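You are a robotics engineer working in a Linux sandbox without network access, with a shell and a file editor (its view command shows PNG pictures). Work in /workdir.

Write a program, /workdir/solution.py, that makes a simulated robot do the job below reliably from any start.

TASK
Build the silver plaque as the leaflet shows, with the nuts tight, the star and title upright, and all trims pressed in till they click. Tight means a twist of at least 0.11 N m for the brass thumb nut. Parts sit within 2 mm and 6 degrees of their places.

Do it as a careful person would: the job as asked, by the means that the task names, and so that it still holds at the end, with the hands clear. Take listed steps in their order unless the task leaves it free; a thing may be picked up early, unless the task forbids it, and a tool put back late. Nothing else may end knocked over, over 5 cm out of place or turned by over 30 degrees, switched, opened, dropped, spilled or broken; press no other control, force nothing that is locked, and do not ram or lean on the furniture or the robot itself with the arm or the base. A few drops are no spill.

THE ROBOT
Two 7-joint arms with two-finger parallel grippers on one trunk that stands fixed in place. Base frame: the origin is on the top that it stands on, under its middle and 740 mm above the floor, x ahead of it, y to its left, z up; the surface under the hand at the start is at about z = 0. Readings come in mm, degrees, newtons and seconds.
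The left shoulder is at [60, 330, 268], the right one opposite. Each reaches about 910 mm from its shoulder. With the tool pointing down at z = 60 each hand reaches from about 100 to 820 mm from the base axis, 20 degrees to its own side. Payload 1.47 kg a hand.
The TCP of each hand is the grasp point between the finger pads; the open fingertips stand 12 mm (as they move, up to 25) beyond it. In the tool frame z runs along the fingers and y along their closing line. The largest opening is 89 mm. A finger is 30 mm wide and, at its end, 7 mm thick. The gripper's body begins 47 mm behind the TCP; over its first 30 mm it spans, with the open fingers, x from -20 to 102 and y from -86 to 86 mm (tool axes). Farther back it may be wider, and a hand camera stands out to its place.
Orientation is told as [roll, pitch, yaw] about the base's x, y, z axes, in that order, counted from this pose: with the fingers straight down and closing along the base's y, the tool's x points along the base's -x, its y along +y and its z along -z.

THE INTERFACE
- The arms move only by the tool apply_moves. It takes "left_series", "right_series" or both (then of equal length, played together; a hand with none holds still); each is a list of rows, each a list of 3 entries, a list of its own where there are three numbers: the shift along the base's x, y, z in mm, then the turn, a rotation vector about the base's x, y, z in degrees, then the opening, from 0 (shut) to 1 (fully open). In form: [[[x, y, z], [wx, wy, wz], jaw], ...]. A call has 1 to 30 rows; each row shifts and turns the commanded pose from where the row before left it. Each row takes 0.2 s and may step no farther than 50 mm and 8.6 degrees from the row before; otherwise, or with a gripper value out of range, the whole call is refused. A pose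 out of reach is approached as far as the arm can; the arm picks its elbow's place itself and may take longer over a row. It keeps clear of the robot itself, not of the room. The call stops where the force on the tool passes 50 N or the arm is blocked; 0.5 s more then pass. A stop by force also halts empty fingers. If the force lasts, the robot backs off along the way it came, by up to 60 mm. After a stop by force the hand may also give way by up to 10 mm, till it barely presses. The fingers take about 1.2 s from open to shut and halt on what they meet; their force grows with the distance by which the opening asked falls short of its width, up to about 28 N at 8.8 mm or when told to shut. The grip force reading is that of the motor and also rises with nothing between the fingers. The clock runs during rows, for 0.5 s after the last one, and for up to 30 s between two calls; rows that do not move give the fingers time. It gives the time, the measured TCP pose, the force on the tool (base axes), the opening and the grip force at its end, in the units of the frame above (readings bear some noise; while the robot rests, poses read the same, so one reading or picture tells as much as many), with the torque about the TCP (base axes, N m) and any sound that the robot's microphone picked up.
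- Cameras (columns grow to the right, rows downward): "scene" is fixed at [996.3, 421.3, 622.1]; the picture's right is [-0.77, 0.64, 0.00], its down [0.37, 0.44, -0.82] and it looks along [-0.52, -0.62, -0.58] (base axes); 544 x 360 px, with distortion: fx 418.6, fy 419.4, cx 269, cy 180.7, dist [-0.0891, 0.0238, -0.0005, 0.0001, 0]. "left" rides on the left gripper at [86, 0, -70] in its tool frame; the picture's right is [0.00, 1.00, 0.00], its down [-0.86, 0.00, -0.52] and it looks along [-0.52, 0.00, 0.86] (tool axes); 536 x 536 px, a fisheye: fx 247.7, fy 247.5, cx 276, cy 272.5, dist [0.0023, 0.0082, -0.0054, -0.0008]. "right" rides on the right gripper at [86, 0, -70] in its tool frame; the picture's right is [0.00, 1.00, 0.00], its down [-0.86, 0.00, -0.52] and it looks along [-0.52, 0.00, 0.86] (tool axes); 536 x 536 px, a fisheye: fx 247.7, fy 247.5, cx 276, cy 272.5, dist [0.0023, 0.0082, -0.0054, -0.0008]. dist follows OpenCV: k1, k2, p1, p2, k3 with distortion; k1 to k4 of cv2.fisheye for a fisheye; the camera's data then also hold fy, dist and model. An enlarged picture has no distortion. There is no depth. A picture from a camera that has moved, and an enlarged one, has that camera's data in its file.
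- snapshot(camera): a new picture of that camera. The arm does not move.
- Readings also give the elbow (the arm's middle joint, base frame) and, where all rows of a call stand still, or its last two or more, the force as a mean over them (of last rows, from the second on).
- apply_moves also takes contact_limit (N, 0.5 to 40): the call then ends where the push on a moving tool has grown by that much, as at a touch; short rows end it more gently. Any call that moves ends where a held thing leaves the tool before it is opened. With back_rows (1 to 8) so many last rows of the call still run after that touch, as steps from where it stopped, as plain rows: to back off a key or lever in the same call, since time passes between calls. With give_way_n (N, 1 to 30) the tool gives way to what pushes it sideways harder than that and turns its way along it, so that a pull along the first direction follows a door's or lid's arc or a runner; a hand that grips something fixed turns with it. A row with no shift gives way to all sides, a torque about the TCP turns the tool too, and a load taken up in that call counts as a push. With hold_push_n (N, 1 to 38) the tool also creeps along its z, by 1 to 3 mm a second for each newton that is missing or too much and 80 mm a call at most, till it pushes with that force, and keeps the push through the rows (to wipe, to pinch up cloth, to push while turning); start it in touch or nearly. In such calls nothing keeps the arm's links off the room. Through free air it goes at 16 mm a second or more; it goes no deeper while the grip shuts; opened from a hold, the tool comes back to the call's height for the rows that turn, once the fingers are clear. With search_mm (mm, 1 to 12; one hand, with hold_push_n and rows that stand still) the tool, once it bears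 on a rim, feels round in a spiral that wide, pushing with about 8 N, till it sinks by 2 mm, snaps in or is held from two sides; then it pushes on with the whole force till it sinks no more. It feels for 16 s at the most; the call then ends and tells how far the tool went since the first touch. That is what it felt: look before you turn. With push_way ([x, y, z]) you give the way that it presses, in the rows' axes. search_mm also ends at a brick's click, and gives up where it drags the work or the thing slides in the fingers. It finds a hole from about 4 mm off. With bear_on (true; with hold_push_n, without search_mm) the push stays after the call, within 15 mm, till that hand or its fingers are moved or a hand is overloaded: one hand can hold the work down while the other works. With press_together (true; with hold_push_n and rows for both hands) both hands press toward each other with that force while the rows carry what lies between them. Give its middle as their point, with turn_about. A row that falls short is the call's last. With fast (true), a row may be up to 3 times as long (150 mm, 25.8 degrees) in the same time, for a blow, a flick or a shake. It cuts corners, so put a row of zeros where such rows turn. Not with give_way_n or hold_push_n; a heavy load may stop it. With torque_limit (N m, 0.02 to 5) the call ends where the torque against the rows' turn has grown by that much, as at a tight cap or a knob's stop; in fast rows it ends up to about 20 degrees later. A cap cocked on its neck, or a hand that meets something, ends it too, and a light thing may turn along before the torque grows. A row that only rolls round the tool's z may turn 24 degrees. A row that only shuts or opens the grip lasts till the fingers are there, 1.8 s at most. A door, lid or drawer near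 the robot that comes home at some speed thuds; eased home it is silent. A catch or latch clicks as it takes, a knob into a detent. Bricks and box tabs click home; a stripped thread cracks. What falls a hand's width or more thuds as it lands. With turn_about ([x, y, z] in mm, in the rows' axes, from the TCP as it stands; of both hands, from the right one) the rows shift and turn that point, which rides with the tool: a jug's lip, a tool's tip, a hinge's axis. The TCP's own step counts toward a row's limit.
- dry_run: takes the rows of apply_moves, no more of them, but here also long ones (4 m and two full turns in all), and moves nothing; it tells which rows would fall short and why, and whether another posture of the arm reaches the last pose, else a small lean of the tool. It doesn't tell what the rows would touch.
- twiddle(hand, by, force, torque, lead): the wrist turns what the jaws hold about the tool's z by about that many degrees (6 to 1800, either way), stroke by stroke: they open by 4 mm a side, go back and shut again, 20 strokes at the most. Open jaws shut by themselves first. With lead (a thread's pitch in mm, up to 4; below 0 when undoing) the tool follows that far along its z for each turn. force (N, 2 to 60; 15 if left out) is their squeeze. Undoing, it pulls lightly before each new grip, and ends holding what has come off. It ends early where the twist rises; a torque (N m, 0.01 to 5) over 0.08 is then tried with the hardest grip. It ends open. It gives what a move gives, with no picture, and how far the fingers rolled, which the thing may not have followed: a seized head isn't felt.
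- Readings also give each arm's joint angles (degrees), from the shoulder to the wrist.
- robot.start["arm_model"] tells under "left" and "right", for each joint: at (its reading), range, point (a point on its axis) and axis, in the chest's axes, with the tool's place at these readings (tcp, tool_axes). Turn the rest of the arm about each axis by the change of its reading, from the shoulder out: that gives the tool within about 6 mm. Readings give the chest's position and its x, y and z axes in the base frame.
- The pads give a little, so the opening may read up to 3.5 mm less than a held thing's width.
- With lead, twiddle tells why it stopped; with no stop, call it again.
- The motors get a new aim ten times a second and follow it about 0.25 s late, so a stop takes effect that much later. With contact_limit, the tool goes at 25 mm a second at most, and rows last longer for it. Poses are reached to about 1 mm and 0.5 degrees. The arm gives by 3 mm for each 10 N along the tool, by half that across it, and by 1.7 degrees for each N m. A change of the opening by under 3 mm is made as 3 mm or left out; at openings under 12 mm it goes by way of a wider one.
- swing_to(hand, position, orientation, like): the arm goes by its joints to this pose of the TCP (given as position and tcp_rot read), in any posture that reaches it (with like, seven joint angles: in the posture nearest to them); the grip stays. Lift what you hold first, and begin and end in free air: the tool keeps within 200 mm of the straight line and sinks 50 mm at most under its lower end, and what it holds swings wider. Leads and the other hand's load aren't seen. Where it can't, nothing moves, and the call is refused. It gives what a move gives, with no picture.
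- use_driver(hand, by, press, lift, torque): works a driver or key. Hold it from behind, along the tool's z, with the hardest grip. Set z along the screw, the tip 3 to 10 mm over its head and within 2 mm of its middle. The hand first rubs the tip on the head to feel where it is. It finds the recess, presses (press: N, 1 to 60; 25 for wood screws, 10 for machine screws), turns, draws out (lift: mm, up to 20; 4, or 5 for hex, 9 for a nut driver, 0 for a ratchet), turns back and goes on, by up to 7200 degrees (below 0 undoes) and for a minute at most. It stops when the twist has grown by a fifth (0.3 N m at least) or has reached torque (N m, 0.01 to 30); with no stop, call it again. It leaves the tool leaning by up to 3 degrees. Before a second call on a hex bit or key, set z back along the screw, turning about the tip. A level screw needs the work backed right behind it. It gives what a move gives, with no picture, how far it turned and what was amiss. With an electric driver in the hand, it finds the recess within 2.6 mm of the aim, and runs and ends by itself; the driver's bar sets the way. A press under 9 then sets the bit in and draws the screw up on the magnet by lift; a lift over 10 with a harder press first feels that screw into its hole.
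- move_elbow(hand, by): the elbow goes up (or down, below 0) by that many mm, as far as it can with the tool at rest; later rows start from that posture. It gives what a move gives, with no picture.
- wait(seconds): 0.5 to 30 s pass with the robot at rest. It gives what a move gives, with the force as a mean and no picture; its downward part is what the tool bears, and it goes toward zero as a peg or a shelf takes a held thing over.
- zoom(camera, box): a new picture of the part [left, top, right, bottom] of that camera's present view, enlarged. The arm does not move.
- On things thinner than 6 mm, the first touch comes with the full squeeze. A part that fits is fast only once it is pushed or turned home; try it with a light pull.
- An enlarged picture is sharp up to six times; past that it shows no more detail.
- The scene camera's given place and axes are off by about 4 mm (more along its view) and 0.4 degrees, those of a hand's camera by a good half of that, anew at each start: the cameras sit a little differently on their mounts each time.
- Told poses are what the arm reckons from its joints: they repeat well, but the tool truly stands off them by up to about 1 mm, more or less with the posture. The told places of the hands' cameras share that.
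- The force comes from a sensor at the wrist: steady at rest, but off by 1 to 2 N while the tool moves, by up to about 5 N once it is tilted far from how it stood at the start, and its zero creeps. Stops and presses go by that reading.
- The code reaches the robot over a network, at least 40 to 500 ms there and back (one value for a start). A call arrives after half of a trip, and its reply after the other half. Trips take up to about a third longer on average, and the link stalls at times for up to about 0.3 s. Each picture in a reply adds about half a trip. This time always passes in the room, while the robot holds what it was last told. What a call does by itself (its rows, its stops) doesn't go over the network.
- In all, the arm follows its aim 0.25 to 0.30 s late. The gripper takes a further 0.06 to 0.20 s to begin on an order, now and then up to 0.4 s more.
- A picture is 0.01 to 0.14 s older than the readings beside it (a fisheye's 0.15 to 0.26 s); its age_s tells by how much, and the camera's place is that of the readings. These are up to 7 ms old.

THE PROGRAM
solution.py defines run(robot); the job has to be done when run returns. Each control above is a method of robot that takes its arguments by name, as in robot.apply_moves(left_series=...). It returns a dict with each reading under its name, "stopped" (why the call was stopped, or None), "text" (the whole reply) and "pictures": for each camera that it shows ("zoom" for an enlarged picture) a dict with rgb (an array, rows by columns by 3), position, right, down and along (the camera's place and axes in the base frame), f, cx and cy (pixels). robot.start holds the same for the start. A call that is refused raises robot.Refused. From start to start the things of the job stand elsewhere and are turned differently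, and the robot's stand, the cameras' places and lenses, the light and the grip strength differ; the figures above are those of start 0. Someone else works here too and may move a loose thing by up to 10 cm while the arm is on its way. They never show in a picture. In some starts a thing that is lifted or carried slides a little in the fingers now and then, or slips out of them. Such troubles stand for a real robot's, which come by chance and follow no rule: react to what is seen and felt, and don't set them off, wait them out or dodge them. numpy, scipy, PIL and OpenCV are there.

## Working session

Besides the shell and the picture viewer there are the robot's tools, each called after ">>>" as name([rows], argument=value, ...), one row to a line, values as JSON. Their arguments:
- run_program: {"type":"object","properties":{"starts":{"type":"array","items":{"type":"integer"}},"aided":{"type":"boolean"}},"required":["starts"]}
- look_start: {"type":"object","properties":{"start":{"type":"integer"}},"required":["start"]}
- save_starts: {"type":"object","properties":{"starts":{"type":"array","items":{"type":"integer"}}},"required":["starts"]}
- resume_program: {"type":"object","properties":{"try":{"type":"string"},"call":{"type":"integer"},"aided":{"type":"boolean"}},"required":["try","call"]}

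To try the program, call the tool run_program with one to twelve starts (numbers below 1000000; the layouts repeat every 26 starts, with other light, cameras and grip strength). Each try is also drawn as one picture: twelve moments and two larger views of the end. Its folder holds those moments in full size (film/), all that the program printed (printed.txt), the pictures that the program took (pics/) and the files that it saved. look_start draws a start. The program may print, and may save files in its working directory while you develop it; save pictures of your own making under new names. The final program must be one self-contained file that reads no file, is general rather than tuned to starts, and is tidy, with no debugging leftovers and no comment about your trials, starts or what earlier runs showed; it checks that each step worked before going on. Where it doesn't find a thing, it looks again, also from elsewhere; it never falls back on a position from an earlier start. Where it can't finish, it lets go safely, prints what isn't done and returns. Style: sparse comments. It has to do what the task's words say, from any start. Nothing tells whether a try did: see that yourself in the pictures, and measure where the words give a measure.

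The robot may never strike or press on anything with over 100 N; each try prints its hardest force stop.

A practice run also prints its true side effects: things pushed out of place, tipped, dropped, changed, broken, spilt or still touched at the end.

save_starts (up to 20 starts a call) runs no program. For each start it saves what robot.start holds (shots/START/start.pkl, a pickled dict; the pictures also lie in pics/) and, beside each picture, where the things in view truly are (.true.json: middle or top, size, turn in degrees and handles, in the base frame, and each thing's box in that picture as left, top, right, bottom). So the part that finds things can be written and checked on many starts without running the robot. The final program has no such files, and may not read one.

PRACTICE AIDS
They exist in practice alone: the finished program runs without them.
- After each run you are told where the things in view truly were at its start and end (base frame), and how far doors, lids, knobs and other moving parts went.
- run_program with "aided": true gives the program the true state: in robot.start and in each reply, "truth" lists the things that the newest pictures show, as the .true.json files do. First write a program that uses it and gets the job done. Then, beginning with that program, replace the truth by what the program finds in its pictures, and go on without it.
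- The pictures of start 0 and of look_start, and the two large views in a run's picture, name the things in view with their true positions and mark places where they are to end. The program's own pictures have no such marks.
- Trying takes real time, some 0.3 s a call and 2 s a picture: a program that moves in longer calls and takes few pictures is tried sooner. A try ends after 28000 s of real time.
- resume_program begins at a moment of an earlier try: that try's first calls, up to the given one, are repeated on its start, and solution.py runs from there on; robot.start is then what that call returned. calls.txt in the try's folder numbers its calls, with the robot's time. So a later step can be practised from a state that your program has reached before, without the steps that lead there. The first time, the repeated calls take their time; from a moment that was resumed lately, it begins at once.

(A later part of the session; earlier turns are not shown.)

```bash
cd /workdir && cat src/f_planning.py src/c_parts.py
```

```text
STEEP = 5.0  # a gap above a thing counts this many times a gap beside it
CORNER = 11.0  # from the middle of a pad to its rounded corner
WRIST_RANGE = 150.0
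PROPPED = 46.0  # the tilt at which a gem rests on its pin and its rim
OFFSETS = {COLLAR: (0, -7, 7, -10, 10), NUT: (0, -5, 5, -9, 9), STAR: (0, -4, 4), TITLE: (0, -6, 6),
           RED_GEM: (-7, 7), BLUE_GEM: (-10, 10)}


@functools.lru_cache(maxsize=None)
def hand_points(gap):
    """Points spread over the hand, in the tool's frame."""
    wide = [BODY, ((28, 108), (-28, 28), (-100, -49)), ((-56, -25), (-30, 30), (-120, -69)),
            ((-48, 48), (-48, 48), (-230, -130))]
    points = np.concatenate([box(*(np.linspace(a, b, int(abs(b - a) / spacing) + 2) for a, b in spans))
                             for k, spans in enumerate(finger_boxes(gap) + wide)
                             for spacing in [4.5 if k in (0, 1, 3, 4) else 14]])
    tips = points[points[:, 2] > tip_reach(gap) - 1]
    points = np.vstack([points, tips - UP * 1.2, tips - UP * 2.5])
    corner = np.maximum(np.c_[abs(points[:, 0]) - CORNER, points[:, 2] - tip_reach(gap) + 4], 0)
    shrink = corner * (1 - 4 / np.maximum(norm(corner), 4))[:, None]
    return points - np.c_[np.sign(points[:, 0]) * shrink[:, 0], 0 * shrink[:, 0], shrink[:, 1]]


class Obstacles:
    """The table, the leaflet's side of it, and upright prisms round the given (pose, points)."""

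    def __init__(self, things):
        ways = np.array([heading(angle) for angle in range(0, 360, 30)])
        self.sides = np.array([ways @ turn(UP * bearing(at[:3, 1])).T for at, _ in things])
        points = [carry(*thing) for thing in things]
        self.limits = np.array([(p @ sides.T).max(0) for p, sides in zip(points, self.sides)])
        self.tops = np.array([p[:, 2].max() for p in points])

    def outside(self, points):
        return ((points @ self.sides.reshape(-1, 3).T).reshape(-1, *self.limits.shape) - self.limits).max(-1)

    def room(self, points):
        free = min((points[:, 0] + 0.27 * points[:, 2] - 295).min(), STEEP * points[:, 2].min())
        low = points[points[:, 2] < self.tops.max() + 5]
        return np.maximum(self.outside(low), STEEP * (low[:, 2:] - self.tops)).min(initial=free)

    def level_under(self, point):
        return self.tops[(self.outside(point[None])[0] < 0) & (self.tops < point[2] + 2)].max(initial=0.0)

    def hand_room(self, goal, *gaps):
        return min(self.room(carry(goal, hand_points(round(gap)))) for gap in gaps)


class Grip:
    """A way to hold a part: the tool's pose at the pick, and the part's pose in the tool's frame.

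    least is the width that is left if the part turns between the pads.
    """

    def __init__(self, kind, goal, held, width, opening, score=0.0):
        self.kind, self.goal, self.held = kind, goal, held
        self.width, self.least, self.opening, self.score = width, width, opening, score


def square_holds(kind, at):
    """(the tool's axes, the part's axes and its point between the pads, width) of the holds that square the part."""
    for angle, width, middle in kind.ways:
        closing = at[:3, :3] @ heading(angle)
        if abs(closing[2]) < (0.36 if kind.period else 0.2):
            axes = tool_axes(bearing(closing) - 90)
            squared = axes.T @ turn(np.degrees(np.cross(closing, axes[:, 1]))) @ at[:3, :3]
            yield axes, squared, middle * heading(angle) + UP * kind.hold, width


def any_holds(kind, at):
    """The same for holds on whatever sides the part turns to the fingers."""
    for axes in map(tool_axes, range(0, 360, 10)):
        lies = axes.T @ at[:3, :3]
        points = kind.points @ lies.T
        yield axes, lies, (points.min(0) + points.max(0)) / 2 @ lies, np.ptp(points[:, 1])


def grips(arm, kind, at, holds, obstacles, offsets, depths):
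    """The grips from straight above that leave room, with the part so far along and so far up the pads."""
    for (axes, lies, point, width), offset in itertools.product(holds(kind, at), offsets):
        options = []
        for depth, spare in itertools.product(depths, (9.0, 5.0)):
            within = np.array([offset, 0, tip_reach(width) - depth])
            goal = pose(carry(at, point) - axes @ within, axes)
            if arm.strain(goal) > WRIST_RANGE:
                break
            room = obstacles.hand_room(goal, width + spare, width)
            score = min(room, spare / 2 - 0.5) + 0.8 * depth - 0.08 * abs(offset) - (arm.strain(goal) / 130) ** 4
            if room > 0.7:
                options.append(Grip(kind, goal, pose(within - lies @ point, lies), width, width + spare, score))
            if room > 4:
                break
        if options:
            yield max(options, key=lambda grip: grip.score)


def sheet_grips(arm, sheet, at, obstacles):
    """The grips on the sheet's edges, square to its face, that leave room."""
    floor = carry(at, sheet.points)[:, 2].min()
    for (angle, width, middle, merit), side, (clear, spare) in itertools.product(
            sheet.ways, (-90, 90), ((0.9, 8.0), (0.9, 5.0), (sheet.height / 2, 5.0))):
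        held = inverse(pose((*middle, clear + tip_reach(width)), tool_axes(angle + side)))
        goal = at @ inverse(held)
        lowest = carry(goal, hand_points(round(width + spare)))[:, 2].min()
        room = min(obstacles.hand_room(goal, width + spare), STEEP * (lowest - floor))
        if room > 0.7 and arm.strain(goal) < WRIST_RANGE:
            score = merit + min(room, 2.5) + spare / 4 - clear - (arm.strain(goal) / 130) ** 4
            yield Grip(sheet, goal, held, width, width + spare, score)


def rough_grips(arm, kind, at, obstacles):
    """Grips that only serve to get a part out of a tight place."""
    for grip in grips(arm, kind, at, any_holds, obstacles, (-CORNER, 0, CORNER), (2.5, 1.0, -0.3)):
        grip.least, grip.score = np.ptp(kind.points, axis=0).min(), grip.score - grip.width / 3
        yield grip


def drags(arm, kind, at, obstacles):
    """(pose of the shut fingers on the part's top, shift) for short moves of the part, toward more room first."""
    points, middle = carry(at, kind.points), carry(at, kind.middle)
    top = np.r_[middle[:2], points[:, 2].max() + tip_reach(0) - 0.5]
    goals = [pose(top + axes @ (x, y, 0), axes) for axes in map(tool_axes, range(0, 360, 15))
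             for x in (0, -8, 8) for y in (0, -3, 3)]
    goals = [goal for goal in goals if arm.strain(goal) < 110 and obstacles.hand_room(goal, 0) > 0.7]
    shifts = [length * heading(way) for length in (7, 14) for way in range(0, 360, 20)]
    for shift in sorted(shifts, key=lambda shift: -obstacles.room(middle + shift + ring(20, 0))):
        if obstacles.room(points + 0.6 * shift + UP) > -1:
            yield from ((goal, shift) for goal in goals if obstacles.hand_room(shifted(goal, shift), 0) > 0.7)


def counter_grip(arm, grip, tool):
    """The arm's grip, from the opposite side, on what the other hand's tool holds."""
    kind, at = grip.kind, tool @ grip.held
    if kind in SHEETS:
        at = at @ pose(UP * SHEET, turn((180, 0, 0)))
        ways = [way for way in kind.ways if abs(heading(way[0]) @ grip.held[1, :3]) > 0.7]
        angle, width, middle, _ = max(ways, key=lambda way: norm(carry(at, (*way[2], 0)) - tool[:3, 3]))
    else:
        angle = bearing(grip.held[0, :3])
        points = kind.points @ turn(UP * angle)
        width, middle = np.ptp(points[:, 0]), (turn(UP * angle) @ (points.min(0) + points.max(0)) / 2)[:2]
    place = (*middle, tip_reach(width) + 3 * (kind in KINDS))
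    goal = max((at @ pose(place, tool_axes(angle + side)) for side in (-90, 90)),
               key=lambda goal: (round(goal[2, 0]), -arm.strain(goal)))
    return Grip(kind, goal, inverse(goal) @ at, width, width + (14 if kind in SHEETS else 10))


def righting(grip):
    """The lean that brings the held part nearest to upright with the hand off the floor, and the tilt then left."""
    tilt = wrap(np.degrees(np.arctan2(grip.held[0, 2], -grip.held[2, 2])) - 30) + 30
    wanted = PROPPED if grip.kind in GEMS and tilt > 62 else 0.0
    part, hand = carry(grip.held, grip.kind.points), hand_points(round(grip.width))
    for lean in np.linspace(np.clip(tilt - wanted, -32, 65), 0, 9):
        up = tool_axes(0, lean)[2]
        if (hand @ up).min() > (part @ up).min() + 1:
            break
    return lean, abs(tilt - lean)


def placings(arm, grip, seat, obstacles):
    """(ease, pose of the tool) for the turns at which the held part can be set on its seat."""
    step = 360 if grip.kind is TITLE else grip.kind.period or 6
    goals = [seat @ flat(0, 0, 0, angle) @ inverse(grip.held) for angle in range(0, 360, step)]
    drop = UP * 7 * (grip.kind in SHEETS)
    options = [(obstacles.hand_room(shifted(goal, drop), grip.width + 4.5, grip.width), goal)
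               for goal in goals if arm.strain(goal) < WRIST_RANGE]
    return [(min(room, 3.5) - (arm.strain(goal) / 130) ** 4, goal) for room, goal in options if room > 0.7]


def placeable(arm, options, seat, obstacles):
    """The grips from which the part can be set on its seat, with the ease of that in their score."""
    eases = {}
    for grip in options:
        key = (grip.width, *grip.held[:3, 3].round(), *grip.held[:2, 0].round() * bool(grip.kind.period))
        if key not in eases:
            eases[key] = max((ease for ease, _ in placings(arm, grip, seat, obstacles)), default=None)
        if eases[key] is not None:
            grip.score += 1.5 * eases[key] - 0.3 * abs(grip.held[0, 3]) * (grip.kind is NUT)
            yield grip


def overhead(arm, place, height=135.0):
    """The pose at which the camera is straight over that place."""
    axes = tool_axes(90 * arm.sign)
    return pose((*place[:2], height) - axes @ (CAMERA[0, 3], 0, 0), axes)


def around(points, margin=8.0):
    low, high = points.min(0) - (margin, margin, 0), points.max(0) + (margin, margin, 0)
    return box(*np.linspace(low, high, 3).T)


# Each part has its origin in the middle of the face that it sits on, and x toward the plaque's top end.
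BOARD, SHEET, LAYER, LEDGE, POST_TOP, PIN_TOP, SHOULDER = 20.0, 5.0, 5.2, 50.5, 62.5, 51.0, 45.0
TRAY, STRIP, CARD_REST = 6.0, 12.0, 14.0
CORNERS = [(57, 35), (57, -35), (-57, -35), (-57, 35)]
WINDOW_X, GEM_X, TITLE_X = 19.0, -24.0, -45.0


def oblong(length, width, z, bevel=0.0, x=0.0):
    a, b = length / 2, width / 2
    corners = [(a, b - bevel), (a - bevel, b), (bevel - a, b), (-a, b - bevel)] if bevel else [(a, b), (-a, b)]
    corners += [(-p, -q) for p, q in corners]
    return np.array([(x + p, q, z) for p, q in corners], float)


def ring(radius, z, sides=24, x=0.0, y=0.0):
    return np.array([radius * heading((k + 0.5) * 360 / sides) + (x, y, z) for k in range(sides)])


def rings(*sizes):
    return [ring(radius, z) for radius, z in sizes]


def star_outline(z):
    return np.array([(21.8, 10.6)[k % 2] * heading(36 * k) + UP * z for k in range(10)])


def star_solid(thickness):
    corners = star_outline(0)
    points = [np.vstack([corners[[k - 1, k, k + 1]], -0.3 * corners[k]]) for k in range(0, 10, 2)]
    return Solid([np.vstack([point, point + UP * thickness]) for point in points],
                 [corners + UP * thickness], [corners, ring(2.7, 0)[::-1]])


class Sheet:
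    """A flat part; ways lists the bearing, width, middle and merit of each grip, and bars the pieces of its face."""

    def __init__(self, name, colour, loops, period, ways, seat, bars=None):
        self.name, self.colour, self.loops, self.period, self.ways, self.seat = name, colour, loops, period, ways, seat
        self.face = Face(loops, 2.0 if period == 360 else 1.0)
        self.height = loops[0][0, 2]
        self.points, self.bars = np.vstack([loops[0], loops[0] * (1, 1, 0)]), bars or loops[:1]


def card(colour, window, level):
    hole, half = oblong(window, window, SHEET, 0.0 if colour == "brown" else window / 10, WINDOW_X), window / 2
    low, high = WINDOW_X - half, WINDOW_X + half
    ways = [(0, low + 67, ((low - 67) / 2, 0), 3.0), (0, 67 - high, ((67 + high) / 2, 0), 0.0)]
    ways += [(90, 45 - half, (WINDOW_X, side * (45 + half) / 2), 0.0) for side in (-1, 1)]
    bars = [box(x, y, [SHEET]) for x, y in (((-67, low), (-45, 45)), ((high, 67), (-45, 45)),
                                            ((low, high), (-45, -half)), ((low, high), (half, 45)))]
    return Sheet(f"{colour} card", colour, [oblong(134, 90, SHEET, 2.0), hole[::-1]], 360, ways,
                 flat(0, 0, BOARD + LAYER * level), bars)


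def post(x, y, radius, low, top, rim):
    bevel = radius - rim
    return np.vstack([ring(r, z, 24, x, y) for r, z in ((radius, low), (radius, top - 1.3 * bevel),
                                                        (rim + 0.65 * bevel, top - 0.5 * bevel), (rim, top))])


def posts(*sizes):
    return Solid([post(*size) for size in sizes], [post(*size)[-24:] for size in sizes], spacing=0.5)


def corner_posts(corners, low):
    return posts(*[(x, y, 3.0, low, POST_TOP, 1.95) for x, y in corners])


MIRROR = Sheet("mirror tile", "grey", [oblong(51.7, 51.7, 4.0, 1.5), ring(6.8, 4.0, 8)[::-1]], 90,
               [(angle, 51.7, offset * heading(angle + 90)[:2], 3 - abs(offset) / 6)
                for angle in (0, 90) for offset in (0, -10, 10, -20, 20)], flat(WINDOW_X, 0, BOARD))
BROWN, BLACK, BLUE, RED, SILVER = (card(*sizes, level) for level, sizes in enumerate(
    (("brown", 54.5), ("black", 43.3), ("blue", 50.0), ("red", 56.0), ("silver", 63.0))))
SHEETS = [BROWN, MIRROR, BLACK, BLUE, RED, SILVER]
FRONT = SILVER.seat[2, 3] + SHEET

BOARD_SOLID = Solid([np.concatenate([oblong(170 - inset, 126 - inset, z, 1.0) for inset, z in
                                     ((4, 0), (0, 2), (0, 17), (1.6, 19), (6, 20))])], spacing=2.5)
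TRAY_LOOPS = [oblong(250, 220, TRAY, x=30), oblong(26, 210, STRIP)]
TRAY_FACE = Face(TRAY_LOOPS, 3.0)
POST_HEAD = np.vstack([ring(radius, SHOULDER, x=WINDOW_X) for radius in range(2, 7)])
MIDDLE_POST = posts((WINDOW_X, 0, 2.4, SHOULDER, PIN_TOP, 1.6), (WINDOW_X, 0, 4.9, 30.0, SHOULDER, 4.3))
FRONT_FACE = Face([carry(SILVER.seat, loop) for loop in SILVER.loops] + [oblong(8, 32, FRONT, x=TITLE_X)[::-1]]
                  + [ring(3.6, FRONT, 8, GEM_X, y)[::-1] for y in (-22, 0, 22)], 0.8)
BOARD_LOOPS = [oblong(170, 126, BOARD - 4)]
TITLE_BORDER, TITLE_TAB = Face([oblong(14.5, 45.6, 8)], 1.0), Face([oblong(4.6, 30, -4.8)[::-1]], 0.5)


class Kind:
    """A kind of small part.

    period is the turn after which it looks the same, 0 if it is round; hold is the height at which it is gripped;
    ways lists the bearing, width and middle of each grip; foot is the pin or tab under it.
    """

    def __init__(self, name, colour, count, solid, outline, period, hold, ways, foot=None):
        self.name, self.colour, self.count, self.solid, self.outline = name, colour, count, solid, outline
        self.period, self.hold, self.ways, self.foot = period, hold, ways, foot
        self.points = solid.points if foot is None else np.vstack([solid.points, foot])
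        self.height, self.depth = self.points[:, 2].max(), -self.points[:, 2].min()
        self.middle = UP * self.height / 2

    def covers(self, at, point):
        outline = carry(at, self.outline)[:, :2].astype(np.float32)
        return cv2.pointPolygonTest(outline, (float(point[0]), float(point[1])), True) > -3.5


def round_ways(width):
    return [(angle, width, 0.0) for angle in range(0, 360, 15)]


COLLAR_SOLID = Solid([np.vstack(rings((7.9, 0), (7.9, 8)))], [ring(7.9, 8), ring(3.4, 8)[::-1]],
                     [ring(7.9, 0), ring(3.4, 0)[::-1]])
NUT_SOLID = Solid([np.vstack(rings((8.9, 0), (8.9, 11.8), (7, 14.1), (3.5, 15.6), (0.5, 16)))], [ring(8.8, 11.9)],
                  [ring(8.9, 0), ring(3.1, 0)[::-1]])
GEM_SOLID = Solid([np.vstack(rings((6.9, 0), (6.9, 8.2), (4.1, 11)))], rings((6.9, 8.2), (4.1, 11)), [ring(6.9, 0)])
TITLE_SOLID = Solid([np.vstack([oblong(17 - inset, 47.6 - inset, z, 0.5) for inset, z in
                                ((1, 0), (0, 0.5), (0, 7.5), (1, 8))])])
COLLAR = Kind("collar", "black", 4, COLLAR_SOLID, ring(7.5, 0), 0, 5.8, round_ways(15.6))
NUT = Kind("nut", "gold", 4, NUT_SOLID, ring(9, 0), 0, 7.0, round_ways(17.8))
RED_GEM, BLUE_GEM = (Kind(f"{colour} gem", colour, count, GEM_SOLID, ring(7, 0), 0, 5.6, round_ways(13.6),
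                          np.vstack(rings((2.6, 0), (2.6, -4.5)))) for colour, count in (("red", 1), ("blue", 2)))
TITLE = Kind("title", "gold", 1, TITLE_SOLID, oblong(18, 47, 0), 180, 5.6,
             [(angle, 47.6 if angle % 180 else 17.0, 0.0) for angle in range(0, 360, 90)],
             np.vstack([oblong(6.5, 30, z) for z in (0, -4.8)]))
STAR = Kind("star", "gold", 1, star_solid(10.7), star_outline(0), 72, 7.0,
            [(angle, 39.4, -2.1 if angle % 72 else 2.1) for angle in range(0, 360, 36)])
KINDS = [TITLE, STAR, NUT, RED_GEM, BLUE_GEM, COLLAR]
GEMS = (RED_GEM, BLUE_GEM)

NUT_LEAD, NUT_BASE = POST_TOP - 2.3, FRONT + COLLAR.height
TRIMS = [(TITLE, flat(TITLE_X, 0, FRONT)), (RED_GEM, flat(GEM_X, 0, FRONT)), (BLUE_GEM, flat(GEM_X, 22, FRONT)),
         (BLUE_GEM, flat(GEM_X, -22, FRONT)), (STAR, flat(WINDOW_X, 0, SHOULDER))]
```

```bash
cd /workdir && cat src/d_finding.py; cat dev/fv.py; cat dev/drop3.py; cat dev/trace.py
```

```text
def ramp(value, low, high):
    return np.clip((value - low) / (high - low), 0, 1)


def disc(radius):
    return cv2.getStructuringElement(cv2.MORPH_ELLIPSE, (2 * int(radius) + 1,) * 2)


def correlate(image, kernel):
    return cv2.filter2D(image.astype(np.float32), -1, kernel.astype(np.float32))


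def white_of(rgb):
    """The camera's colour cast, from the brightest of the nearly grey pixels."""
    pixels = cv2.blur(rgb, (5, 5)).reshape(-1, 3)
    top = pixels.max(1)
    pixels = pixels[(top - pixels.min(1) < 0.22 * top) & (top < 245) & (top > 90)]
    if len(pixels) < 500:
        return np.ones(3, np.float32)
    white = np.median(pixels[pixels[:, 1] >= np.median(pixels[:, 1])], 0)
    return white / white.mean()


def evidence(rgb, colour, scale, gleam=0.0):
    """How much each pixel, at scale pixels per mm, looks like a part of that colour; black gleams from above."""
    r, g, b = cv2.split(cv2.GaussianBlur(rgb, (0, 0), 0.8))
    top = np.maximum(np.maximum(r, g), b) + 15
    if colour == "gold":
        return ramp((np.minimum(1.15 * r, g) - b) / top, 0.17, 0.29)
    if colour == "red":
        return ramp((r - 1.3 * g + 0.3 * np.minimum(b, g + 20)) / top, 0.18, 0.32)
    if colour == "blue":
        return ramp((b - np.maximum(r, g)) / top, 0.10, 0.22)
    not_mat = ramp((g - r) / top, 0.17, 0.09)
    grey = not_mat * ramp((r - b) / top, 0.14, 0.07) * ramp((b - g) / top, 0.22, 0.14)
    around = spread(g, cv2.MORPH_CLOSE, 13 * scale)
    darker = ramp(1 - g / (around + 1), 0.12, 0.28)
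    alone = 1 - spread(not_mat * ramp(g / (around + 1), 0.7, 0.85), cv2.MORPH_OPEN, 11 * scale)
    bright = max(np.percentile(g, 98), 2 * np.average(g, weights=1.001 - not_mat) * (not_mat.mean() < 0.9))
    return grey * np.maximum(darker, alone * ramp(g / bright - gleam, 0.66, 0.5))


def shade(rgb, colour):
    """How much each pixel looks like a wide face of that colour."""
    if colour in ("red", "blue"):
        return evidence(rgb, colour, 1.0)
    r, g, b = cv2.split(rgb)
    top = rgb.max(-1) + 15
    light = top / np.percentile(top, 97)
    if colour == "brown":
        return ramp((g - b) / top, 0.08, 0.16) * ramp((r - g) / top, 0.04, 0.1)
    if colour == "board":
        return ramp((r - g) / top, -0.06, 0.03) * ramp(light, 0.85, 0.6) * ramp((r - b) / top, 0.55, 0.4)
    grey = ramp(np.ptp(rgb, axis=-1) / top, 0.26, 0.16)
    return grey * {"black": ramp(light, 0.62, 0.42), "silver": ramp(light, 0.42, 0.62), "grey": 1.0}[colour]


def spread(image, operation, radius):
    """A morphological operation with a wide disc, worked out on a smaller picture."""
    shrink = max(1.0, radius / 16)
    small = cv2.resize(image, None, fx=1 / shrink, fy=1 / shrink, interpolation=cv2.INTER_AREA)
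    return cv2.resize(cv2.morphologyEx(small, operation, disc(radius / shrink)), image.shape[::-1])


class TopView:
    """A view laid out on the level z, with rows along x and columns along y."""

    def __init__(self, view, low, high, z, cell=0.6):
        self.low, self.z, self.cell = np.array(low[:2], float), z, cell
        x, y = np.meshgrid(*(np.arange(a, b, cell) for a, b in zip(low[:2], high[:2])), indexing="ij")
        self.points = np.dstack([x, y, np.full_like(x, z)])
        pixels = view.project(self.points)
        self.rgb = view.sample(pixels, view.blurred(0.4 * cell * view.scale(self.points.mean((0, 1)))) if cell > 1 else None)
        self.rgb[..., :3] /= view.mount.white
        self.shown = view.shows(pixels, 0)

    def stamp(self, outline, size):
        mask = np.zeros((2 * size + 1,) * 2, np.uint8)
        corners = ((outline[:, 1::-1] / self.cell + size) * 16).round().astype(np.int32)
        return cv2.fillPoly(mask, [corners], 1, shift=4).astype(np.float32)

    def matches(self, seen, outline, yaws, least):
        """Poses at which the outline is filled, and its surroundings are not, best first."""
        size, scores = int((norm(outline[:, :2]).max() + 7) / self.cell), []
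        for yaw in yaws:
            inside = self.stamp(carry(flat(0, 0, 0, yaw), outline), size)
            around = cv2.dilate(inside, disc(6 / self.cell)) - cv2.dilate(inside, disc(2.5 / self.cell))
            scores.append(correlate(seen * self.shown, inside / inside.sum() - 1.2 * around / around.sum()))
        return self.peaks(np.array(scores), yaws, least, 10)

    def outlines(self, loops, colours, period=360):
        """Poses at which edges run along the loops and the face between them has one of the colours, best first."""
        light = cv2.GaussianBlur(np.log(self.rgb + 20), (0, 0), 0.8)
        down, right = np.gradient(light, axis=(0, 1))
        slant = ((down + 1j * right) ** 2).sum(-1)
        slant = slant / (abs(slant) + 0.03 ** 2) * cv2.erode(self.shown.astype(np.uint8), disc(2))
        tint = np.max([shade(self.rgb, colour) for colour in colours], 0) * self.shown
        edge, size = Face(loops, self.cell), int(norm(loops[0][:, :2]).max() / self.cell) + 4
        yaws, scores = np.arange(0, period, 3 if size * self.cell > 100 else 5), []
        for yaw in yaws:
            at = flat(0, 0, 0, yaw)
            along = carry(at, edge.tangents)
            lines = np.zeros((2 * size + 1,) * 2, complex)
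            cells = (carry(at, edge.points)[:, :2] / self.cell + size).round().astype(int)
            np.add.at(lines, tuple(cells.T), -(along[:, 0] + 1j * along[:, 1]) ** 2 / len(cells))
            sharp = sum(correlate(part(slant), part(lines)) for part in (np.real, np.imag))
            face = abs(sum(self.stamp(carry(at, loop), size) * (-1) ** k for k, loop in enumerate(loops)))
            scores.append(sharp * (0.25 + correlate(tint, face / face.sum())))
        return self.peaks(np.array(scores), yaws, 0.3, 25)

    def peaks(self, scores, yaws, least, spacing):
        best, found = scores.max(0) * self.shown, []
        while len(found) < 12:
            at = np.unravel_index(best.argmax(), best.shape)
            if best[at] < least:
                break
            found.append((float(best[at]), flat(*self.points[at], yaws[scores[:, at[0], at[1]].argmax()])))
            best[norm(self.points - self.points[at]) < spacing] = 0
        return found

    def rim(self, at):
        """The share of the way round a small thing on which it has a sharp edge."""
        rays = np.array([heading(angle) for angle in range(0, 360, 15)])
        cells = ((at[:2, 3] + rays[:, None, :2] * np.arange(3.5, 12, self.cell)[:, None] - self.low) / self.cell)
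        cells = cells.astype(np.float32)
        profile = cv2.remap(cv2.GaussianBlur(self.rgb, (0, 0), 0.8), cells[..., 1], cells[..., 0], cv2.INTER_LINEAR)
        change = norm(profile[:, 3:] - profile[:, :-3]) / ((profile[:, 3:] + profile[:, :-3]).mean(-1) + 40)
        return float(np.mean(ramp(change.max(1), 0.08, 0.2)))

    def small_parts(self):
        """(kind, score, pose) of all that looks like a small part."""
        seen = {colour: evidence(self.rgb, colour, 1 / self.cell, 0.2) for colour in ("gold", "red", "blue", "black")}
        found = []
        for kind in KINDS:
            yaws = np.arange(0, kind.period or 1, 9)
            for score, at in self.matches(seen[kind.colour], kind.outline, yaws, 0.66 if kind.period else 0.45):
                score *= self.rim(at) if kind is COLLAR else 1
                if score > 0.42:
                    found.append((kind, score, at))
                    corners = (carry(at, kind.outline)[:, 1::-1] - self.low[::-1]) / self.cell
                    for image in seen.values():
                        cv2.fillPoly(image, [corners.round().astype(np.int32)], 0)
        return found


def beside(layer, steps, pixels):
    """The layer's values so many pixels inward and outward."""
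    stride = max(1, int(round(pixels / (steps[1] - steps[0]))))
    padded = np.pad(layer, ((0, 0), (stride, stride)), "edge")
    return padded[:, :-2 * stride], padded[:, 2 * stride:]


def board_edge(profile, steps):
    """Favours the change from dark brown to green on the way out."""
    light = profile.mean(-1) + 20
    greenness = 200 * (profile[..., 1] - profile[..., 0]) / light
    change = np.maximum(np.gradient(greenness, axis=1), 0)
    dark = ramp(np.divide(*beside(light, steps, 4)), 1.45, 1.2)
    return change, change * dark * ramp(beside(greenness, steps, 4)[1], 0, 25)


def crispness(view, points):
    """How much fine contrast the view has at these points."""
    return float(view.sample(view.project(points), abs(view.blurred(0.7) - view.blurred(2.0))).mean())


def dark_line(profile, steps):
    """Favours a thin line that is darker than both its sides."""
    light = np.log(profile[..., :2].mean(-1) + 20)
    return -light, 40 * np.maximum(np.minimum(*beside(light, steps, 5)) - light, 0)


def tinted(view, colour, place):
    """The view with a fourth layer that tells where the colour is."""
    out = copy.copy(view)
    out.rgb = np.dstack([view.rgb, evidence(view.rgb / view.mount.white, colour, float(view.scale(place)))])
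    out.blurs = {}
    return out


def tinted_edge(profile, steps):
    """Favours edges with the part's colour inside and without it outside."""
    change = norm(np.gradient(profile[..., :3], axis=1)) * 150 / (profile[..., :3].mean(-1) + 40)
    inside, outside = beside(profile[..., 3], steps, 3)
    return change, np.minimum(change, 8 + change / 4) * (0.1 + inside * (1.25 - outside))


def crossing(eyes, points):
    """The point nearest to the lines of sight."""
    rays = (points - eyes) / norm(points - eyes)[:, None]
    across = np.eye(3) - rays[:, :, None] * rays[:, None]
    return np.linalg.solve(across.sum(0) + 1e-4 * np.eye(3), np.einsum("nij,nj->i", across, eyes) + 1e-4 * points[0])


def coverage(views, kind, at):
    """How well the part's colour fills its figure in the tinted views, and ends there; a gem's pin is white."""
    scores = []
    for view in views:
        def figure(pieces):
            mask = np.zeros(view.rgb.shape[:2], np.uint8)
            for piece in pieces:
                cv2.fillConvexPoly(mask, cv2.convexHull(view.project(carry(at, piece)).round().astype(np.int32)), 1)
            return mask

        body, tint = figure(kind.solid.pieces), view.rgb[..., 3]
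        near = cv2.distanceTransform(1 - body, cv2.DIST_L2, 3) < 2 * view.scale(at[:3, 3])
        if kind in GEMS and carry(inverse(at), view.place)[2] < 0:
            body[figure([kind.foot]) > 0] = 0
        near &= view.hidden == 0
        scores.append((tint * body)[near].sum() / (np.maximum(tint, body)[near].sum() + 1))
    return float(np.mean(scores))


def read_title(views, at):
    """The title's pose by its border line, turned so that its x is the lettering's up, and how clearly it reads."""
    at, quality = fit(views, TITLE_BORDER, at, (2, 2, 2, 8, 5, 4), (2, 1.3, 0.8, 0.8), dark_line)
    up, along = np.meshgrid(np.arange(-0.7, 2.2, 0.15), np.arange(0.0, 8.0, 0.15))
    bare = np.dstack([up, along, np.full_like(up, 8)])
    # The upper half of the two Ls holds far less ink than the place opposite to it.
    ink = np.zeros(2)
    for view in views:
        for k, side in enumerate((1, -1)):
            light = view.sample(view.project(carry(at, bare * (side, side, 1))))[..., :2].mean(-1)
            ink[k] += np.mean(1 - light / cv2.dilate(light, disc(9)).clip(1))
    sureness = (ink[1] - ink[0]) / (ink.sum() + 0.05 * len(views))
    return at @ flat(0, 0, 0, 180 * (sureness < 0)), quality * ramp(abs(sureness), 0.03, 0.12)


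def underside(views, kind, at):
    """How clearly the title's tab, or the dark hole of a nut or the star, shows where that pose has it."""
    views = [view for view in views if carry(inverse(at), view.place)[2] < -0.4 * norm(view.place - at[:3, 3])]
    if not views:
        return 0.0
    if kind is TITLE:
        return fit(views, TITLE_TAB, at, (0.7, 0.7, 1, 2, 2, 1), (1.3, 0.8, 0.8), any_edge)[1] - 0.2
    hole, rim = (np.array([view.sample(view.project(carry(at, ring(radius, 0))))[:, :3].mean(1) + 1 for view in views])
                 for radius in (1.9, 3.9))
    return np.median(1 - hole / rim)


def slants(kind, level, quality):
    """The axes from which to look for a part that does not lie flat."""
    tilts = {STAR: (15,), TITLE: (30,), COLLAR: (30, 60, 90)}.get(kind, (35, 90, 135))
    found = [turn(tilt * heading(way)) @ level for tilt in tilts for way in range(0, 360, 45)]
    if kind is TITLE:
        found += [level @ turn((0, tilt, 0)) for tilt in (-90, -55, 55, 90)]
    if kind is STAR and quality < 0.6:
        found += [turn(UP * way) @ turn((0, tilt, 0)) for way in range(0, 360, 20) for tilt in (-80, -45, 45)]
    return found


def locate(views, kind, rough):
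    """The pose of the small part near rough, however it lies, and how well it fits."""
    views = [tinted(view, kind.colour, rough) for view in views]
    sights = []
    for view in views:
        top = TopView(view, rough - 45, rough + 45, rough[2])
        found = top.matches(top.rgb[..., 3], kind.outline, np.arange(0, kind.period or 1, 6), 0.25)
        if found:
            sights.append((view.place, max(found, key=lambda f: f[0] - norm(f[1][:3, 3] - rough) / 50)[1]))
    if len(sights) < 2:
        return None, 0.0
    middle = crossing(np.array([eye for eye, _ in sights]), np.array([at[:3, 3] for _, at in sights]))
    level, loose = sights[1][1][:3, :3], (4, 4, 4, 15, 15, 8)

    def tried(place, axes, spreads, reaches):
        return fit(views, kind.solid, pose(place - axes @ kind.middle, axes), spreads, reaches, tinted_edge)

    def judged(at, quality):
        return at, (quality + coverage(views, kind, at)) / 2

    flips = [level, turn((180, 0, 0))] if kind in GEMS else [level]
    places = [middle] + [place + UP * rise for place in (middle, rough) for rise in (-5, 5)] + [rough]
    best = surest(judged(*tried(place, axes, (4, 4, 4, 0, 0, 8 * bool(kind.period)), (4, 2, 1, 1)))
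                  for place in places for axes in flips)
    better = carry(best[0], kind.middle)
    tries = [tried(place, axes, loose, (3, 2)) for axes in slants(kind, level, best[1])
             for place in [middle] + [better] * int(norm(better - middle) > 2.5)]
    free = surest(judged(*fit(views, kind.solid, at, loose, (2, 1, 1), tinted_edge))
                  for at, _ in sorted(tries, key=lambda t: -t[1])[:5] + [best])
    at, quality = free if free[1] > best[1] + 0.025 and 5 < tilt_of(free[0]) < 165 else best
    twin = at @ pose(UP * min(kind.height, 12.5), turn((180, 0, 0)))
    legible = kind is TITLE and read_title(views, at)[1] > 0.3
    if kind.colour == "gold" and not legible:
        twin = fit(views, kind.solid, twin, (2, 2, 2, 5, 5, 3 * bool(kind.period)), (2, 1, 1), tinted_edge)[0]
        at = twin if underside(views, kind, twin) > max(0.35, underside(views, kind, at)) else at
    if kind is TITLE and tilt_of(at) < 60:
        return read_title(views, at)
    if kind is COLLAR and tilt_of(at) > 90:
        at = twin
    if not kind.period:
        at = pose(at[:3, 3], turn(UP * bearing(at[:3, 2])) @ turn((0, tilt_of(at), 0)))
    return at, quality


def locate_sheet(views, sheet, rough):
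    """The pose of a sheet near rough that may lie at a slant, and how well it fits."""
    loose = (15, 15, 15, 15, 15, 8)
    slants = [np.zeros(3)] + [tilt * heading(way) for tilt in (15, 32) for way in range(0, 360, 45)]
    tries = [fit(views, sheet.face, nudged(rough, np.r_[0, 0, rise, slant]), loose, (12, 8, 5))
             for slant in slants for rise in (-8, 12)]
    tries = [fit(views, sheet.face, at, loose, (5, 3, 2, 1, 1)) for at, _ in sorted(tries, key=lambda t: -t[1])[:6]]
    return surest(tries)


def side_shown(view, sheet, at):
    """Which side is up, if what lies there has this sheet's window and colour; a card's back is brown."""
    if fit([view], Face(sheet.loops[1:], 1.0), at, (0.2, 0.2, 0, 0, 0, 0), (1.5,))[1] < 0.4:
        return None
    inside = view.project(carry(at, sheet.face.points + 3 * np.cross(UP, sheet.face.tangents)))
    face, back = (view.sample(inside, shade(view.rgb / view.mount.white, colour)).mean()
                  for colour in (sheet.colour if sheet in (BROWN, BLUE, RED) else "grey", "brown"))
    return "face" if face > 0.4 or sheet is MIRROR else "back" if back > 0.6 else None
"""overlay logged fits: fv.py run picno [picno...]"""
import sys; sys.path.insert(0,'/workdir/dev')
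from dbg import *
def allpk(f):
    out=[]
    if not glob.glob(f): return out
    with open(f,'rb') as h:
        while True:
            try: out.append(pickle.load(h))
            except EOFError: return out
def pic(run,n): return glob.glob(f'/workdir/runs/{run}/{n:03d}_*.view')[0]
import json
def JV(path):
    d=json.load(open(path.replace('.png','.json'))); d['rgb']=cv2.imread(path)[...,::-1].copy(); d.setdefault('model',None); return View(d,Mount())


# ---- dev only: lets sheets go on the way ----
def run(robot):
    job=Job(robot); R=job.right
    rng=np.random.default_rng(11+int(abs(robot.start['pictures']['scene']['position'][0])*10)); left=[None]; done={}
    play=R.play
    def play2(rows,aim=None,**o):
        if left[0] is not None and R.load and not o:
            moving=[k for k,r in enumerate(rows) if norm(np.array(r[0]))>3 or norm(np.array(r[1]))>3]
            if len(moving)>left[0]:
                k=moving[left[0]]+1; left[0]=None; g=R.load; R.load=None; R.opening=g.width+4
                play(rows[:k]+[[r[0],r[1],R.opening/89] for r in rows[k:k+2]]+[R.row()]*3)
                log('   DROP',g.kind.name,'at',R.at[:3,3],'in plaque',carry(inverse(job.bench.plaque),R.at[:3,3])); raise Trouble('dropped on purpose')
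            left[0]-=len(moving)
        return play(rows,aim,**o)
    R.play=play2
    bring=job.bring
    def bring2(arm,grip,seat,*a):
        n=done.get(grip.kind,0)
        if arm is R and n<1+(grip.kind is MIRROR):
            done[grip.kind]=n+1; left[0]=int(rng.integers(1,9))
        try: return bring(arm,grip,seat,*a)
        finally: left[0]=None
    job.bring=bring2
    try:
        steps=job.steps()
        for k,s in enumerate(steps[:9]):
            if k==1: _S[0]+=1; continue
            if not job.persist(*s): print('FAILED',s[0]); break
        R.look_from(overhead(R,job.bench.plaque[:3,3],250))
    except Exception: log(_tb.format_exc()); raise
    finally: log(f'==== end after call {_C[0]} real {_time.time()-_T0:.0f}')


# ---- dev only ----
import pickle as _pickle, time as _time, sys as _sys, os as _os, traceback as _tb
np.set_printoptions(precision=2, suppress=True, linewidth=200)
_T0=_time.time(); _N=[0]; _C=[0]; _KEEP=True
def p6(a): return np.r_[a[:3,3], turn_of(a[:3,:3])] if a is not None else None
def pp(a): return None if a is None else f'{a[:3,3]} tilt {tilt_of(a):.0f} yaw {yaw_of(a):.1f}'
def log(*a): print(*a, file=open('log.txt','a'), flush=True)
def _who(skip=()):
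    f=_sys._getframe(2); names=[]
    while f and len(names)<3:
        n=f.f_code.co_name
        if n in ('persist','run'): break
        if not n.startswith(('<','_')) and n not in ('call','ask','picture','play','look','wrapped'): names.append(n)
        f=f.f_back
    return '<'.join(names)
_ask=Rig.ask
def _ask2(self,name,**a):
    r=_ask(self,name,**a); _C[0]+=1
    if name not in ('zoom','snapshot'):
        h='left' if 'left_series' in a or a.get('hand')=='left' else 'right'
        extra=[t[:46] if 'as much as was asked' in t or 'torque grew' in t else t[:260] for t in r['text'].split('\n') if t and not t.startswith(('left_','right_','chest','time_s','left joints','right joints'))]
        log(f'#{_C[0]} {r["time_s"]:.0f}s',h[0],_who(),len(a.get(h+'_series',())),r[h+'_position'],r[h+'_tcp_rot'],'F',r[h+'_ft_force'],'Tz',r[h+'_ft_torque'][2],'gap',r[h+'_finger_gap'],r[h+'_finger_force'],'q',[round(v) for v in r[h+'_joint angles']],extra or '')
    return r
Rig.ask=_ask2
_look=Arm.look
def _look2(self,points=None):
    view=_look(self,points); _N[0]+=1; n=f'{_N[0]:03d}_'+_who().split('<')[0]
    cv2.imwrite(n+'.png', view.rgb[..., 2::-1].astype(np.uint8))
    _pickle.dump(dict(lens=view.lens, told=view.told, fix=view.mount.fix, white=view.mount.white, hidden=cv2.imencode('.png',view.hidden)[1], tool=view.tool), open(n+'.view','wb'))
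    log('   pic',n); return view
Arm.look=_look2
_fit=fit
def fit(views,shape,guess,loose,reaches,judge=first_edge):
    at,q=_fit(views,shape,guess,loose,reaches,judge); w=_who()
    if not any(x in w for x in ('locate','tried','read_title','locate_sheet')): log('   fit',w,pp(at),'d',np.r_[at[:3,3]-guess[:3,3],turn_of(at[:3,:3]@guess[:3,:3].T)],'q %.2f'%q); _pickle.dump((_N[0],w,guess,at,q),open('fits.pkl','ab'))
    return at,q
_cal=calibrate
def calibrate(views,*a):
    at,q=_cal(views,*a); log('   calibrate',pp(at),'q %.2f'%q,p6(views[0].mount.fix)); return at,q
_loc=locate
def locate(views,kind,rough):
    at,q=_loc(views,kind,rough); log('   LOCATE',kind.name,pp(at),'q %.2f'%q,'from',rough); _pickle.dump((_N[0],kind.name,rough,at,q),open('locs.pkl','ab')); return at,q
_ls=locate_sheet
def locate_sheet(views,sheet,rough):
    at,q=_ls(views,sheet,rough); log('   LOCSHEET',sheet.name,pp(at),'q %.2f'%q,'from',pp(rough)); _pickle.dump((_N[0],sheet.name,rough,at,q),open('locs.pkl','ab')); return at,q
_take=Job.take
def _take2(self,arm,grip,above):
    log('   TAKE',grip.kind.name,grip.goal[:3,3],'yaw %.0f'%yaw_of_tool(grip.goal),'held',grip.held[:3,3],'open',grip.opening,'score %.1f'%grip.score); return _take(self,arm,grip,above)
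Job.take=_take2
_NAMES={k.name:k for k in KINDS+SHEETS}
def dump(job):
    b=job.bench
    return dict(calls=_C[0],fix=[(a.mount.fix,a.mount.white) for a in (job.left,job.right)],plaque=b.plaque,tray=b.tray,sheets={s.name:a for s,a in b.sheets.items()},laid=[s.name for s in b.laid],loose=[(p.kind.name,p.at,p.quality,p.misses) for p in b.loose],fitted=[(k.name,s) for k,s in b.fitted],stale=job.stale)
def restore(job,d):
    b=job.bench
    for a,(f,w) in zip((job.left,job.right),d['fix']): a.mount.fix,a.mount.white=f,w
    b.plaque,b.tray=d['plaque'],d['tray']; job.left.mount.known=job.right.mount.known=True; job.stale=d['stale']; _C[0]=d['calls']
    b.sheets={_NAMES[n]:a for n,a in d['sheets'].items()}; b.laid=[_NAMES[n] for n in d['laid']]; b.fitted=[(_NAMES[n],s) for n,s in d['fitted']]
    b.loose=[Part(_NAMES[n],a,q) for n,a,q,m in d['loose']]
_persist=Job.persist; _S=[0]
def _persist2(self,name,step,*a):
    log(f'==== step {_S[0]} {name} after call {_C[0]} real {_time.time()-_T0:.0f}'); _pickle.dump(dump(self),open(f'state{_S[0]:02d}.pkl','wb')); _S[0]+=1
    def wrapped(*a):
        try: return step(*a)
        except Trouble as t: log('!!!! TROUBLE',t,[f.name for f in _tb.extract_tb(t.__traceback__)][1:]); raise
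    return _persist(self,name,wrapped,*a)
Job.persist=_persist2
class Resumed:
    def __init__(s,robot):
        s.r=robot; pics={c:robot.snapshot(camera=c)['pictures'][c] for c in ('left','right')}
        s.start=dict(robot.wait(seconds=0.5)); s.start['pictures']=pics; s.start['arm_model']=_pickle.load(open('/workdir/shots/0/start.pkl','rb'))['arm_model']
    def __getattr__(s,n): return getattr(s.r,n)
def run_steps(robot,first=0,last=99,state=None):
    job=Job(Resumed(robot) if state else robot)
    if state: restore(job,_pickle.load(open(state,'rb'))); _S[0]=first; _C[0]+=3
    steps=job.steps()[first:last]
    while steps and job.persist(*steps[0]): steps.pop(0)
    _pickle.dump(dump(job),open(f'state{_S[0]:02d}.pkl','wb')); log(f'==== end after call {_C[0]} real {_time.time()-_T0:.0f}')
    print('left:',[s[0] for s in steps],'calls',_C[0],'real',round(_time.time()-_T0)); return job
_free=Job.free
def _free2(self,part):
    t=_time.process_time(); log('   FREE',part.kind.name,pp(part.at),'in plaque',carry(inverse(self.bench.plaque),part.at[:3,3])); r=_free(self,part); log('   FREED',r,'cpu %.0f'%(_time.process_time()-t)); return r
Job.free=_free2
```

```bash
cd /workdir && grep -v "^ *$" runs/037_start9/log.txt | tail -60 | cut -c1-200; ls runs/037_start9 | head; ls runs/037_start9/pics | wc -l
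```

```text
   fit surest<resting<fit_sheet [468.42  63.21  19.6 ] tilt 0 yaw 3.8 d [4.42 3.84 5.6  0.   0.   3.8 ] q 0.35
#614 1189s r play2<go<travel 3 [463.7, 59.6, 183.1] [0.1, 0.1, -80.0] F [1.1, 0.3, 0.4] Tz 0.0 gap 60.8 0.0 q [66, 21, -26, 99, 10, 62, -63] 
   pic 278_look_from
#616 1193s r play2<go<travel 14 [464.3, 59.3, 182.6] [-0.1, 0.1, -179.9] F [1.2, 0.5, -0.3] Tz 0.0 gap 60.8 0.1 q [78, 24, -40, 99, 17, 63, 32] 
   pic 279_look_from
   LOCSHEET mirror tile [459.38  60.94  50.27] tilt 27 yaw 3.1 q 0.38 from [464.    59.38  58.  ] tilt 0 yaw 0.0
#618 1198s r play2<go<travel 12 [525.9, -422.7, 134.3] [0.0, 0.3, -90.0] F [1.0, 0.5, -0.1] Tz 0.0 gap 60.8 0.0 q [40, 13, -54, 124, 14, 50, -112] 
   pic 280_look_from
   fit surest<resting<fit_sheet [ 522.1  -338.13   18.62] tilt 0 yaw -0.0 d [-3.9  -1.51  4.62  0.    0.   -0.  ] q 0.40
   fit surest<resting<fit_sheet [ 522.08 -338.12   18.69] tilt 0 yaw -0.0 d [-3.92 -1.5   4.69  0.    0.   -0.01] q 0.40
#620 1200s r play2<go<travel 3 [526.0, -336.4, 159.3] [-0.2, 0.0, -79.9] F [1.1, 0.3, 0.1] Tz 0.0 gap 60.8 0.1 q [48, 6, -50, 124, 6, 52, -105] 
   pic 281_look_from
#622 1205s r play2<go<travel 14 [526.2, -336.2, 159.3] [-0.1, -0.2, -179.8] F [1.3, 0.5, 0.2] Tz 0.0 gap 60.8 0.1 q [59, 8, -62, 124, 9, 53, -8] 
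   pic 282_look_from
   LOCSHEET mirror tile [ 528.85 -341.22    0.79] tilt 33 yaw -1.0 q 0.36 from [ 526.   -336.62    1.  ] tilt 0 yaw 0.0
#624 1210s r play2<go<travel 12 [419.9, -486.3, 269.7] [0.2, -0.2, -89.9] F [1.3, 0.2, 0.1] Tz 0.0 gap 60.8 0.1 q [52, -39, -59, 125, -34, 80, -84] 
   pic 283_look_from
#626 1213s r play2<go<travel 4 [378.0, -420.2, 167.9] [0.2, 0.0, -89.9] F [1.5, 0.2, 0.0] Tz 0.01 gap 60.8 0.1 q [46, -44, -57, 147, -39, 66, -74] 
   pic 284_look_from
   fit surest<resting<fit_sheet [ 374.04 -339.77    4.68] tilt 0 yaw 0.0 d [-3.96 -5.65 -9.32  0.    0.    0.01] q 0.52
   fit surest<resting<fit_sheet [ 374.05 -324.81    4.1 ] tilt 0 yaw 0.1 d [-3.95  9.31 -9.9   0.    0.    0.09] q 0.65
#628 1216s r play2<go<travel 3 [378.3, -333.7, 183.0] [-0.1, 0.1, -80.2] F [1.2, 0.0, 0.1] Tz 0.0 gap 60.8 0.0 q [55, -43, -50, 148, -34, 67, -71] 
   pic 285_look_from
#630 1220s r play2<go<travel 14 [378.5, -333.6, 182.6] [-0.1, 0.1, -179.9] F [1.3, 0.2, -0.1] Tz 0.01 gap 60.8 0.0 q [34, -32, -33, 150, -19, 59, 16] 
   pic 286_look_from
   LOCSHEET mirror tile [ 373.94 -341.56    6.47] tilt 21 yaw -0.0 q 0.44 from [ 378.   -334.12   58.  ] tilt 0 yaw 0.0
#632 1223s r swivel<travel<look_from 0 [378.4, -333.7, 182.4] [-0.1, 0.0, -179.8] F [0.8, 0.2, -0.2] Tz 0.0 gap 60.8 0.0 q [20, -28, -19, 150, -11, 58, 8] 
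#633 1226s r play2<go<travel 12 [503.2, -428.4, 167.5] [-0.3, 0.1, -90.1] F [0.9, 0.1, -0.1] Tz 0.0 gap 60.8 0.0 q [30, 2, -42, 126, 2, 53, -104] 
   pic 287_look_from
   fit surest<resting<fit_sheet [ 506.89 -339.35    7.58] tilt 0 yaw 0.1 d [ 4.89  2.77 -6.42  0.    0.    0.09] q 0.48
   fit surest<resting<fit_sheet [ 506.91 -339.34    7.77] tilt 0 yaw 0.1 d [ 4.91  2.78 -6.23  0.    0.    0.09] q 0.48
#635 1229s r play2<go<travel 3 [502.1, -342.4, 183.0] [-0.1, 0.1, -80.0] F [1.2, 0.2, -0.3] Tz 0.0 gap 60.8 0.2 q [34, -3, -36, 127, -2, 55, -100] 
   pic 288_look_from
#637 1233s r play2<go<travel 14 [502.1, -342.8, 182.5] [-0.2, 0.1, -179.8] F [1.0, 0.3, 0.0] Tz 0.0 gap 60.8 0.1 q [30, -3, -31, 127, -1, 55, -1] 
   pic 289_look_from
   LOCSHEET mirror tile [ 503.57 -337.16   33.3 ] tilt 43 yaw 2.8 q 0.42 from [ 502.   -342.12   58.  ] tilt 0 yaw 0.0
#639 1238s r play2<go<travel 12 [360.1, 114.5, 270.1] [0.0, -0.1, -89.7] F [1.2, 0.4, 0.2] Tz -0.01 gap 60.8 0.1 q [60, 12, -5, 96, 1, 73, -35] 
   pic 290_look_from
#641 1242s r play2<go<travel 8 [370.1, -188.4, 134.0] [0.0, 0.0, -89.9] F [1.1, 0.1, -0.1] Tz 0.0 gap 60.8 0.1 q [48, -18, -23, 151, -10, 46, -58] 
   pic 291_look_from
   fit surest<resting<fit_sheet [ 373.62 -103.7    10.91] tilt 0 yaw -1.2 d [ 3.62 -2.08 -3.09  0.    0.   -1.17] q 0.17
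   fit surest<resting<fit_sheet [ 372.12 -102.56    1.88] tilt 0 yaw -1.0 d [  2.12  -0.94 -12.12   0.     0.    -0.98] q 0.14
#643 1246s r play2<go<travel 3 [369.9, -102.1, 160.1] [0.0, -0.1, -80.0] F [0.8, 0.1, -0.1] Tz 0.0 gap 60.8 0.0 q [54, -12, -18, 141, -5, 50, -60] 
   pic 292_look_from
#645 1250s r play2<go<travel 14 [370.2, -102.3, 159.6] [-0.1, -0.2, -179.8] F [1.2, 0.2, -0.1] Tz 0.0 gap 60.8 0.2 q [42, -11, -6, 141, -1, 50, 37] 
   pic 293_look_from
   LOCSHEET mirror tile [371.17 -91.81  -5.98] tilt 23 yaw 1.2 q 0.51 from [ 370.   -101.62    1.  ] tilt 0 yaw 0.0
#647 1255s r play2<go<travel 12 [434.0, -8.0, 167.8] [0.1, -0.2, -90.1] F [1.0, 0.0, -0.2] Tz 0.0 gap 60.8 0.0 q [44, 8, -4, 117, 0, 54, -49] 
   pic 294_look_from
   fit surest<resting<fit_sheet [434.05  81.74   8.97] tilt 0 yaw 3.0 d [ 0.05  3.37 -5.03  0.    0.    3.01] q 0.36
   fit surest<resting<fit_sheet [434.13  81.82   8.51] tilt 0 yaw 3.0 d [ 0.13  3.44 -5.49  0.    0.    2.99] q 0.37
#649 1257s r play2<go<travel 3 [433.4, 78.6, 182.3] [0.1, -0.2, -80.2] F [1.1, 0.1, -0.3] Tz 0.0 gap 60.8 0.1 q [51, 18, -4, 101, 1, 61, -53] 
   pic 295_look_from
#651 1262s r play2<go<travel 14 [433.9, 78.6, 182.5] [0.2, 0.1, 179.9] F [1.3, 0.1, 0.2] Tz 0.0 gap 60.8 0.1 q [63, 19, -17, 101, 6, 61, 44] 
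   pic 296_look_from
   LOCSHEET mirror tile [438.77  76.74  53.72] tilt 15 yaw 3.5 q 0.42 from [434.    78.38  58.  ] tilt 0 yaw 0.0
!!!! TROUBLE the mirror tile is not to be seen ['lay', 'drop_in', 'see_sheet']
#653 1267s r play2<go<travel 12 [464.4, -23.5, 249.6] [0.3, 0.1, -90.1] F [0.9, 0.7, 0.1] Tz 0.01 gap 60.8 0.0 q [48, 6, -11, 106, 1, 68, -54] 
   pic 297_look_from
==== end after call 654 real 1488
001_look_from.png
001_look_from.view
002_overviews.png
002_overviews.view
003_look_from.png
003_look_from.view
004_look_from.png
004_look_from.view
005_look_from.png
005_look_from.view
600
```

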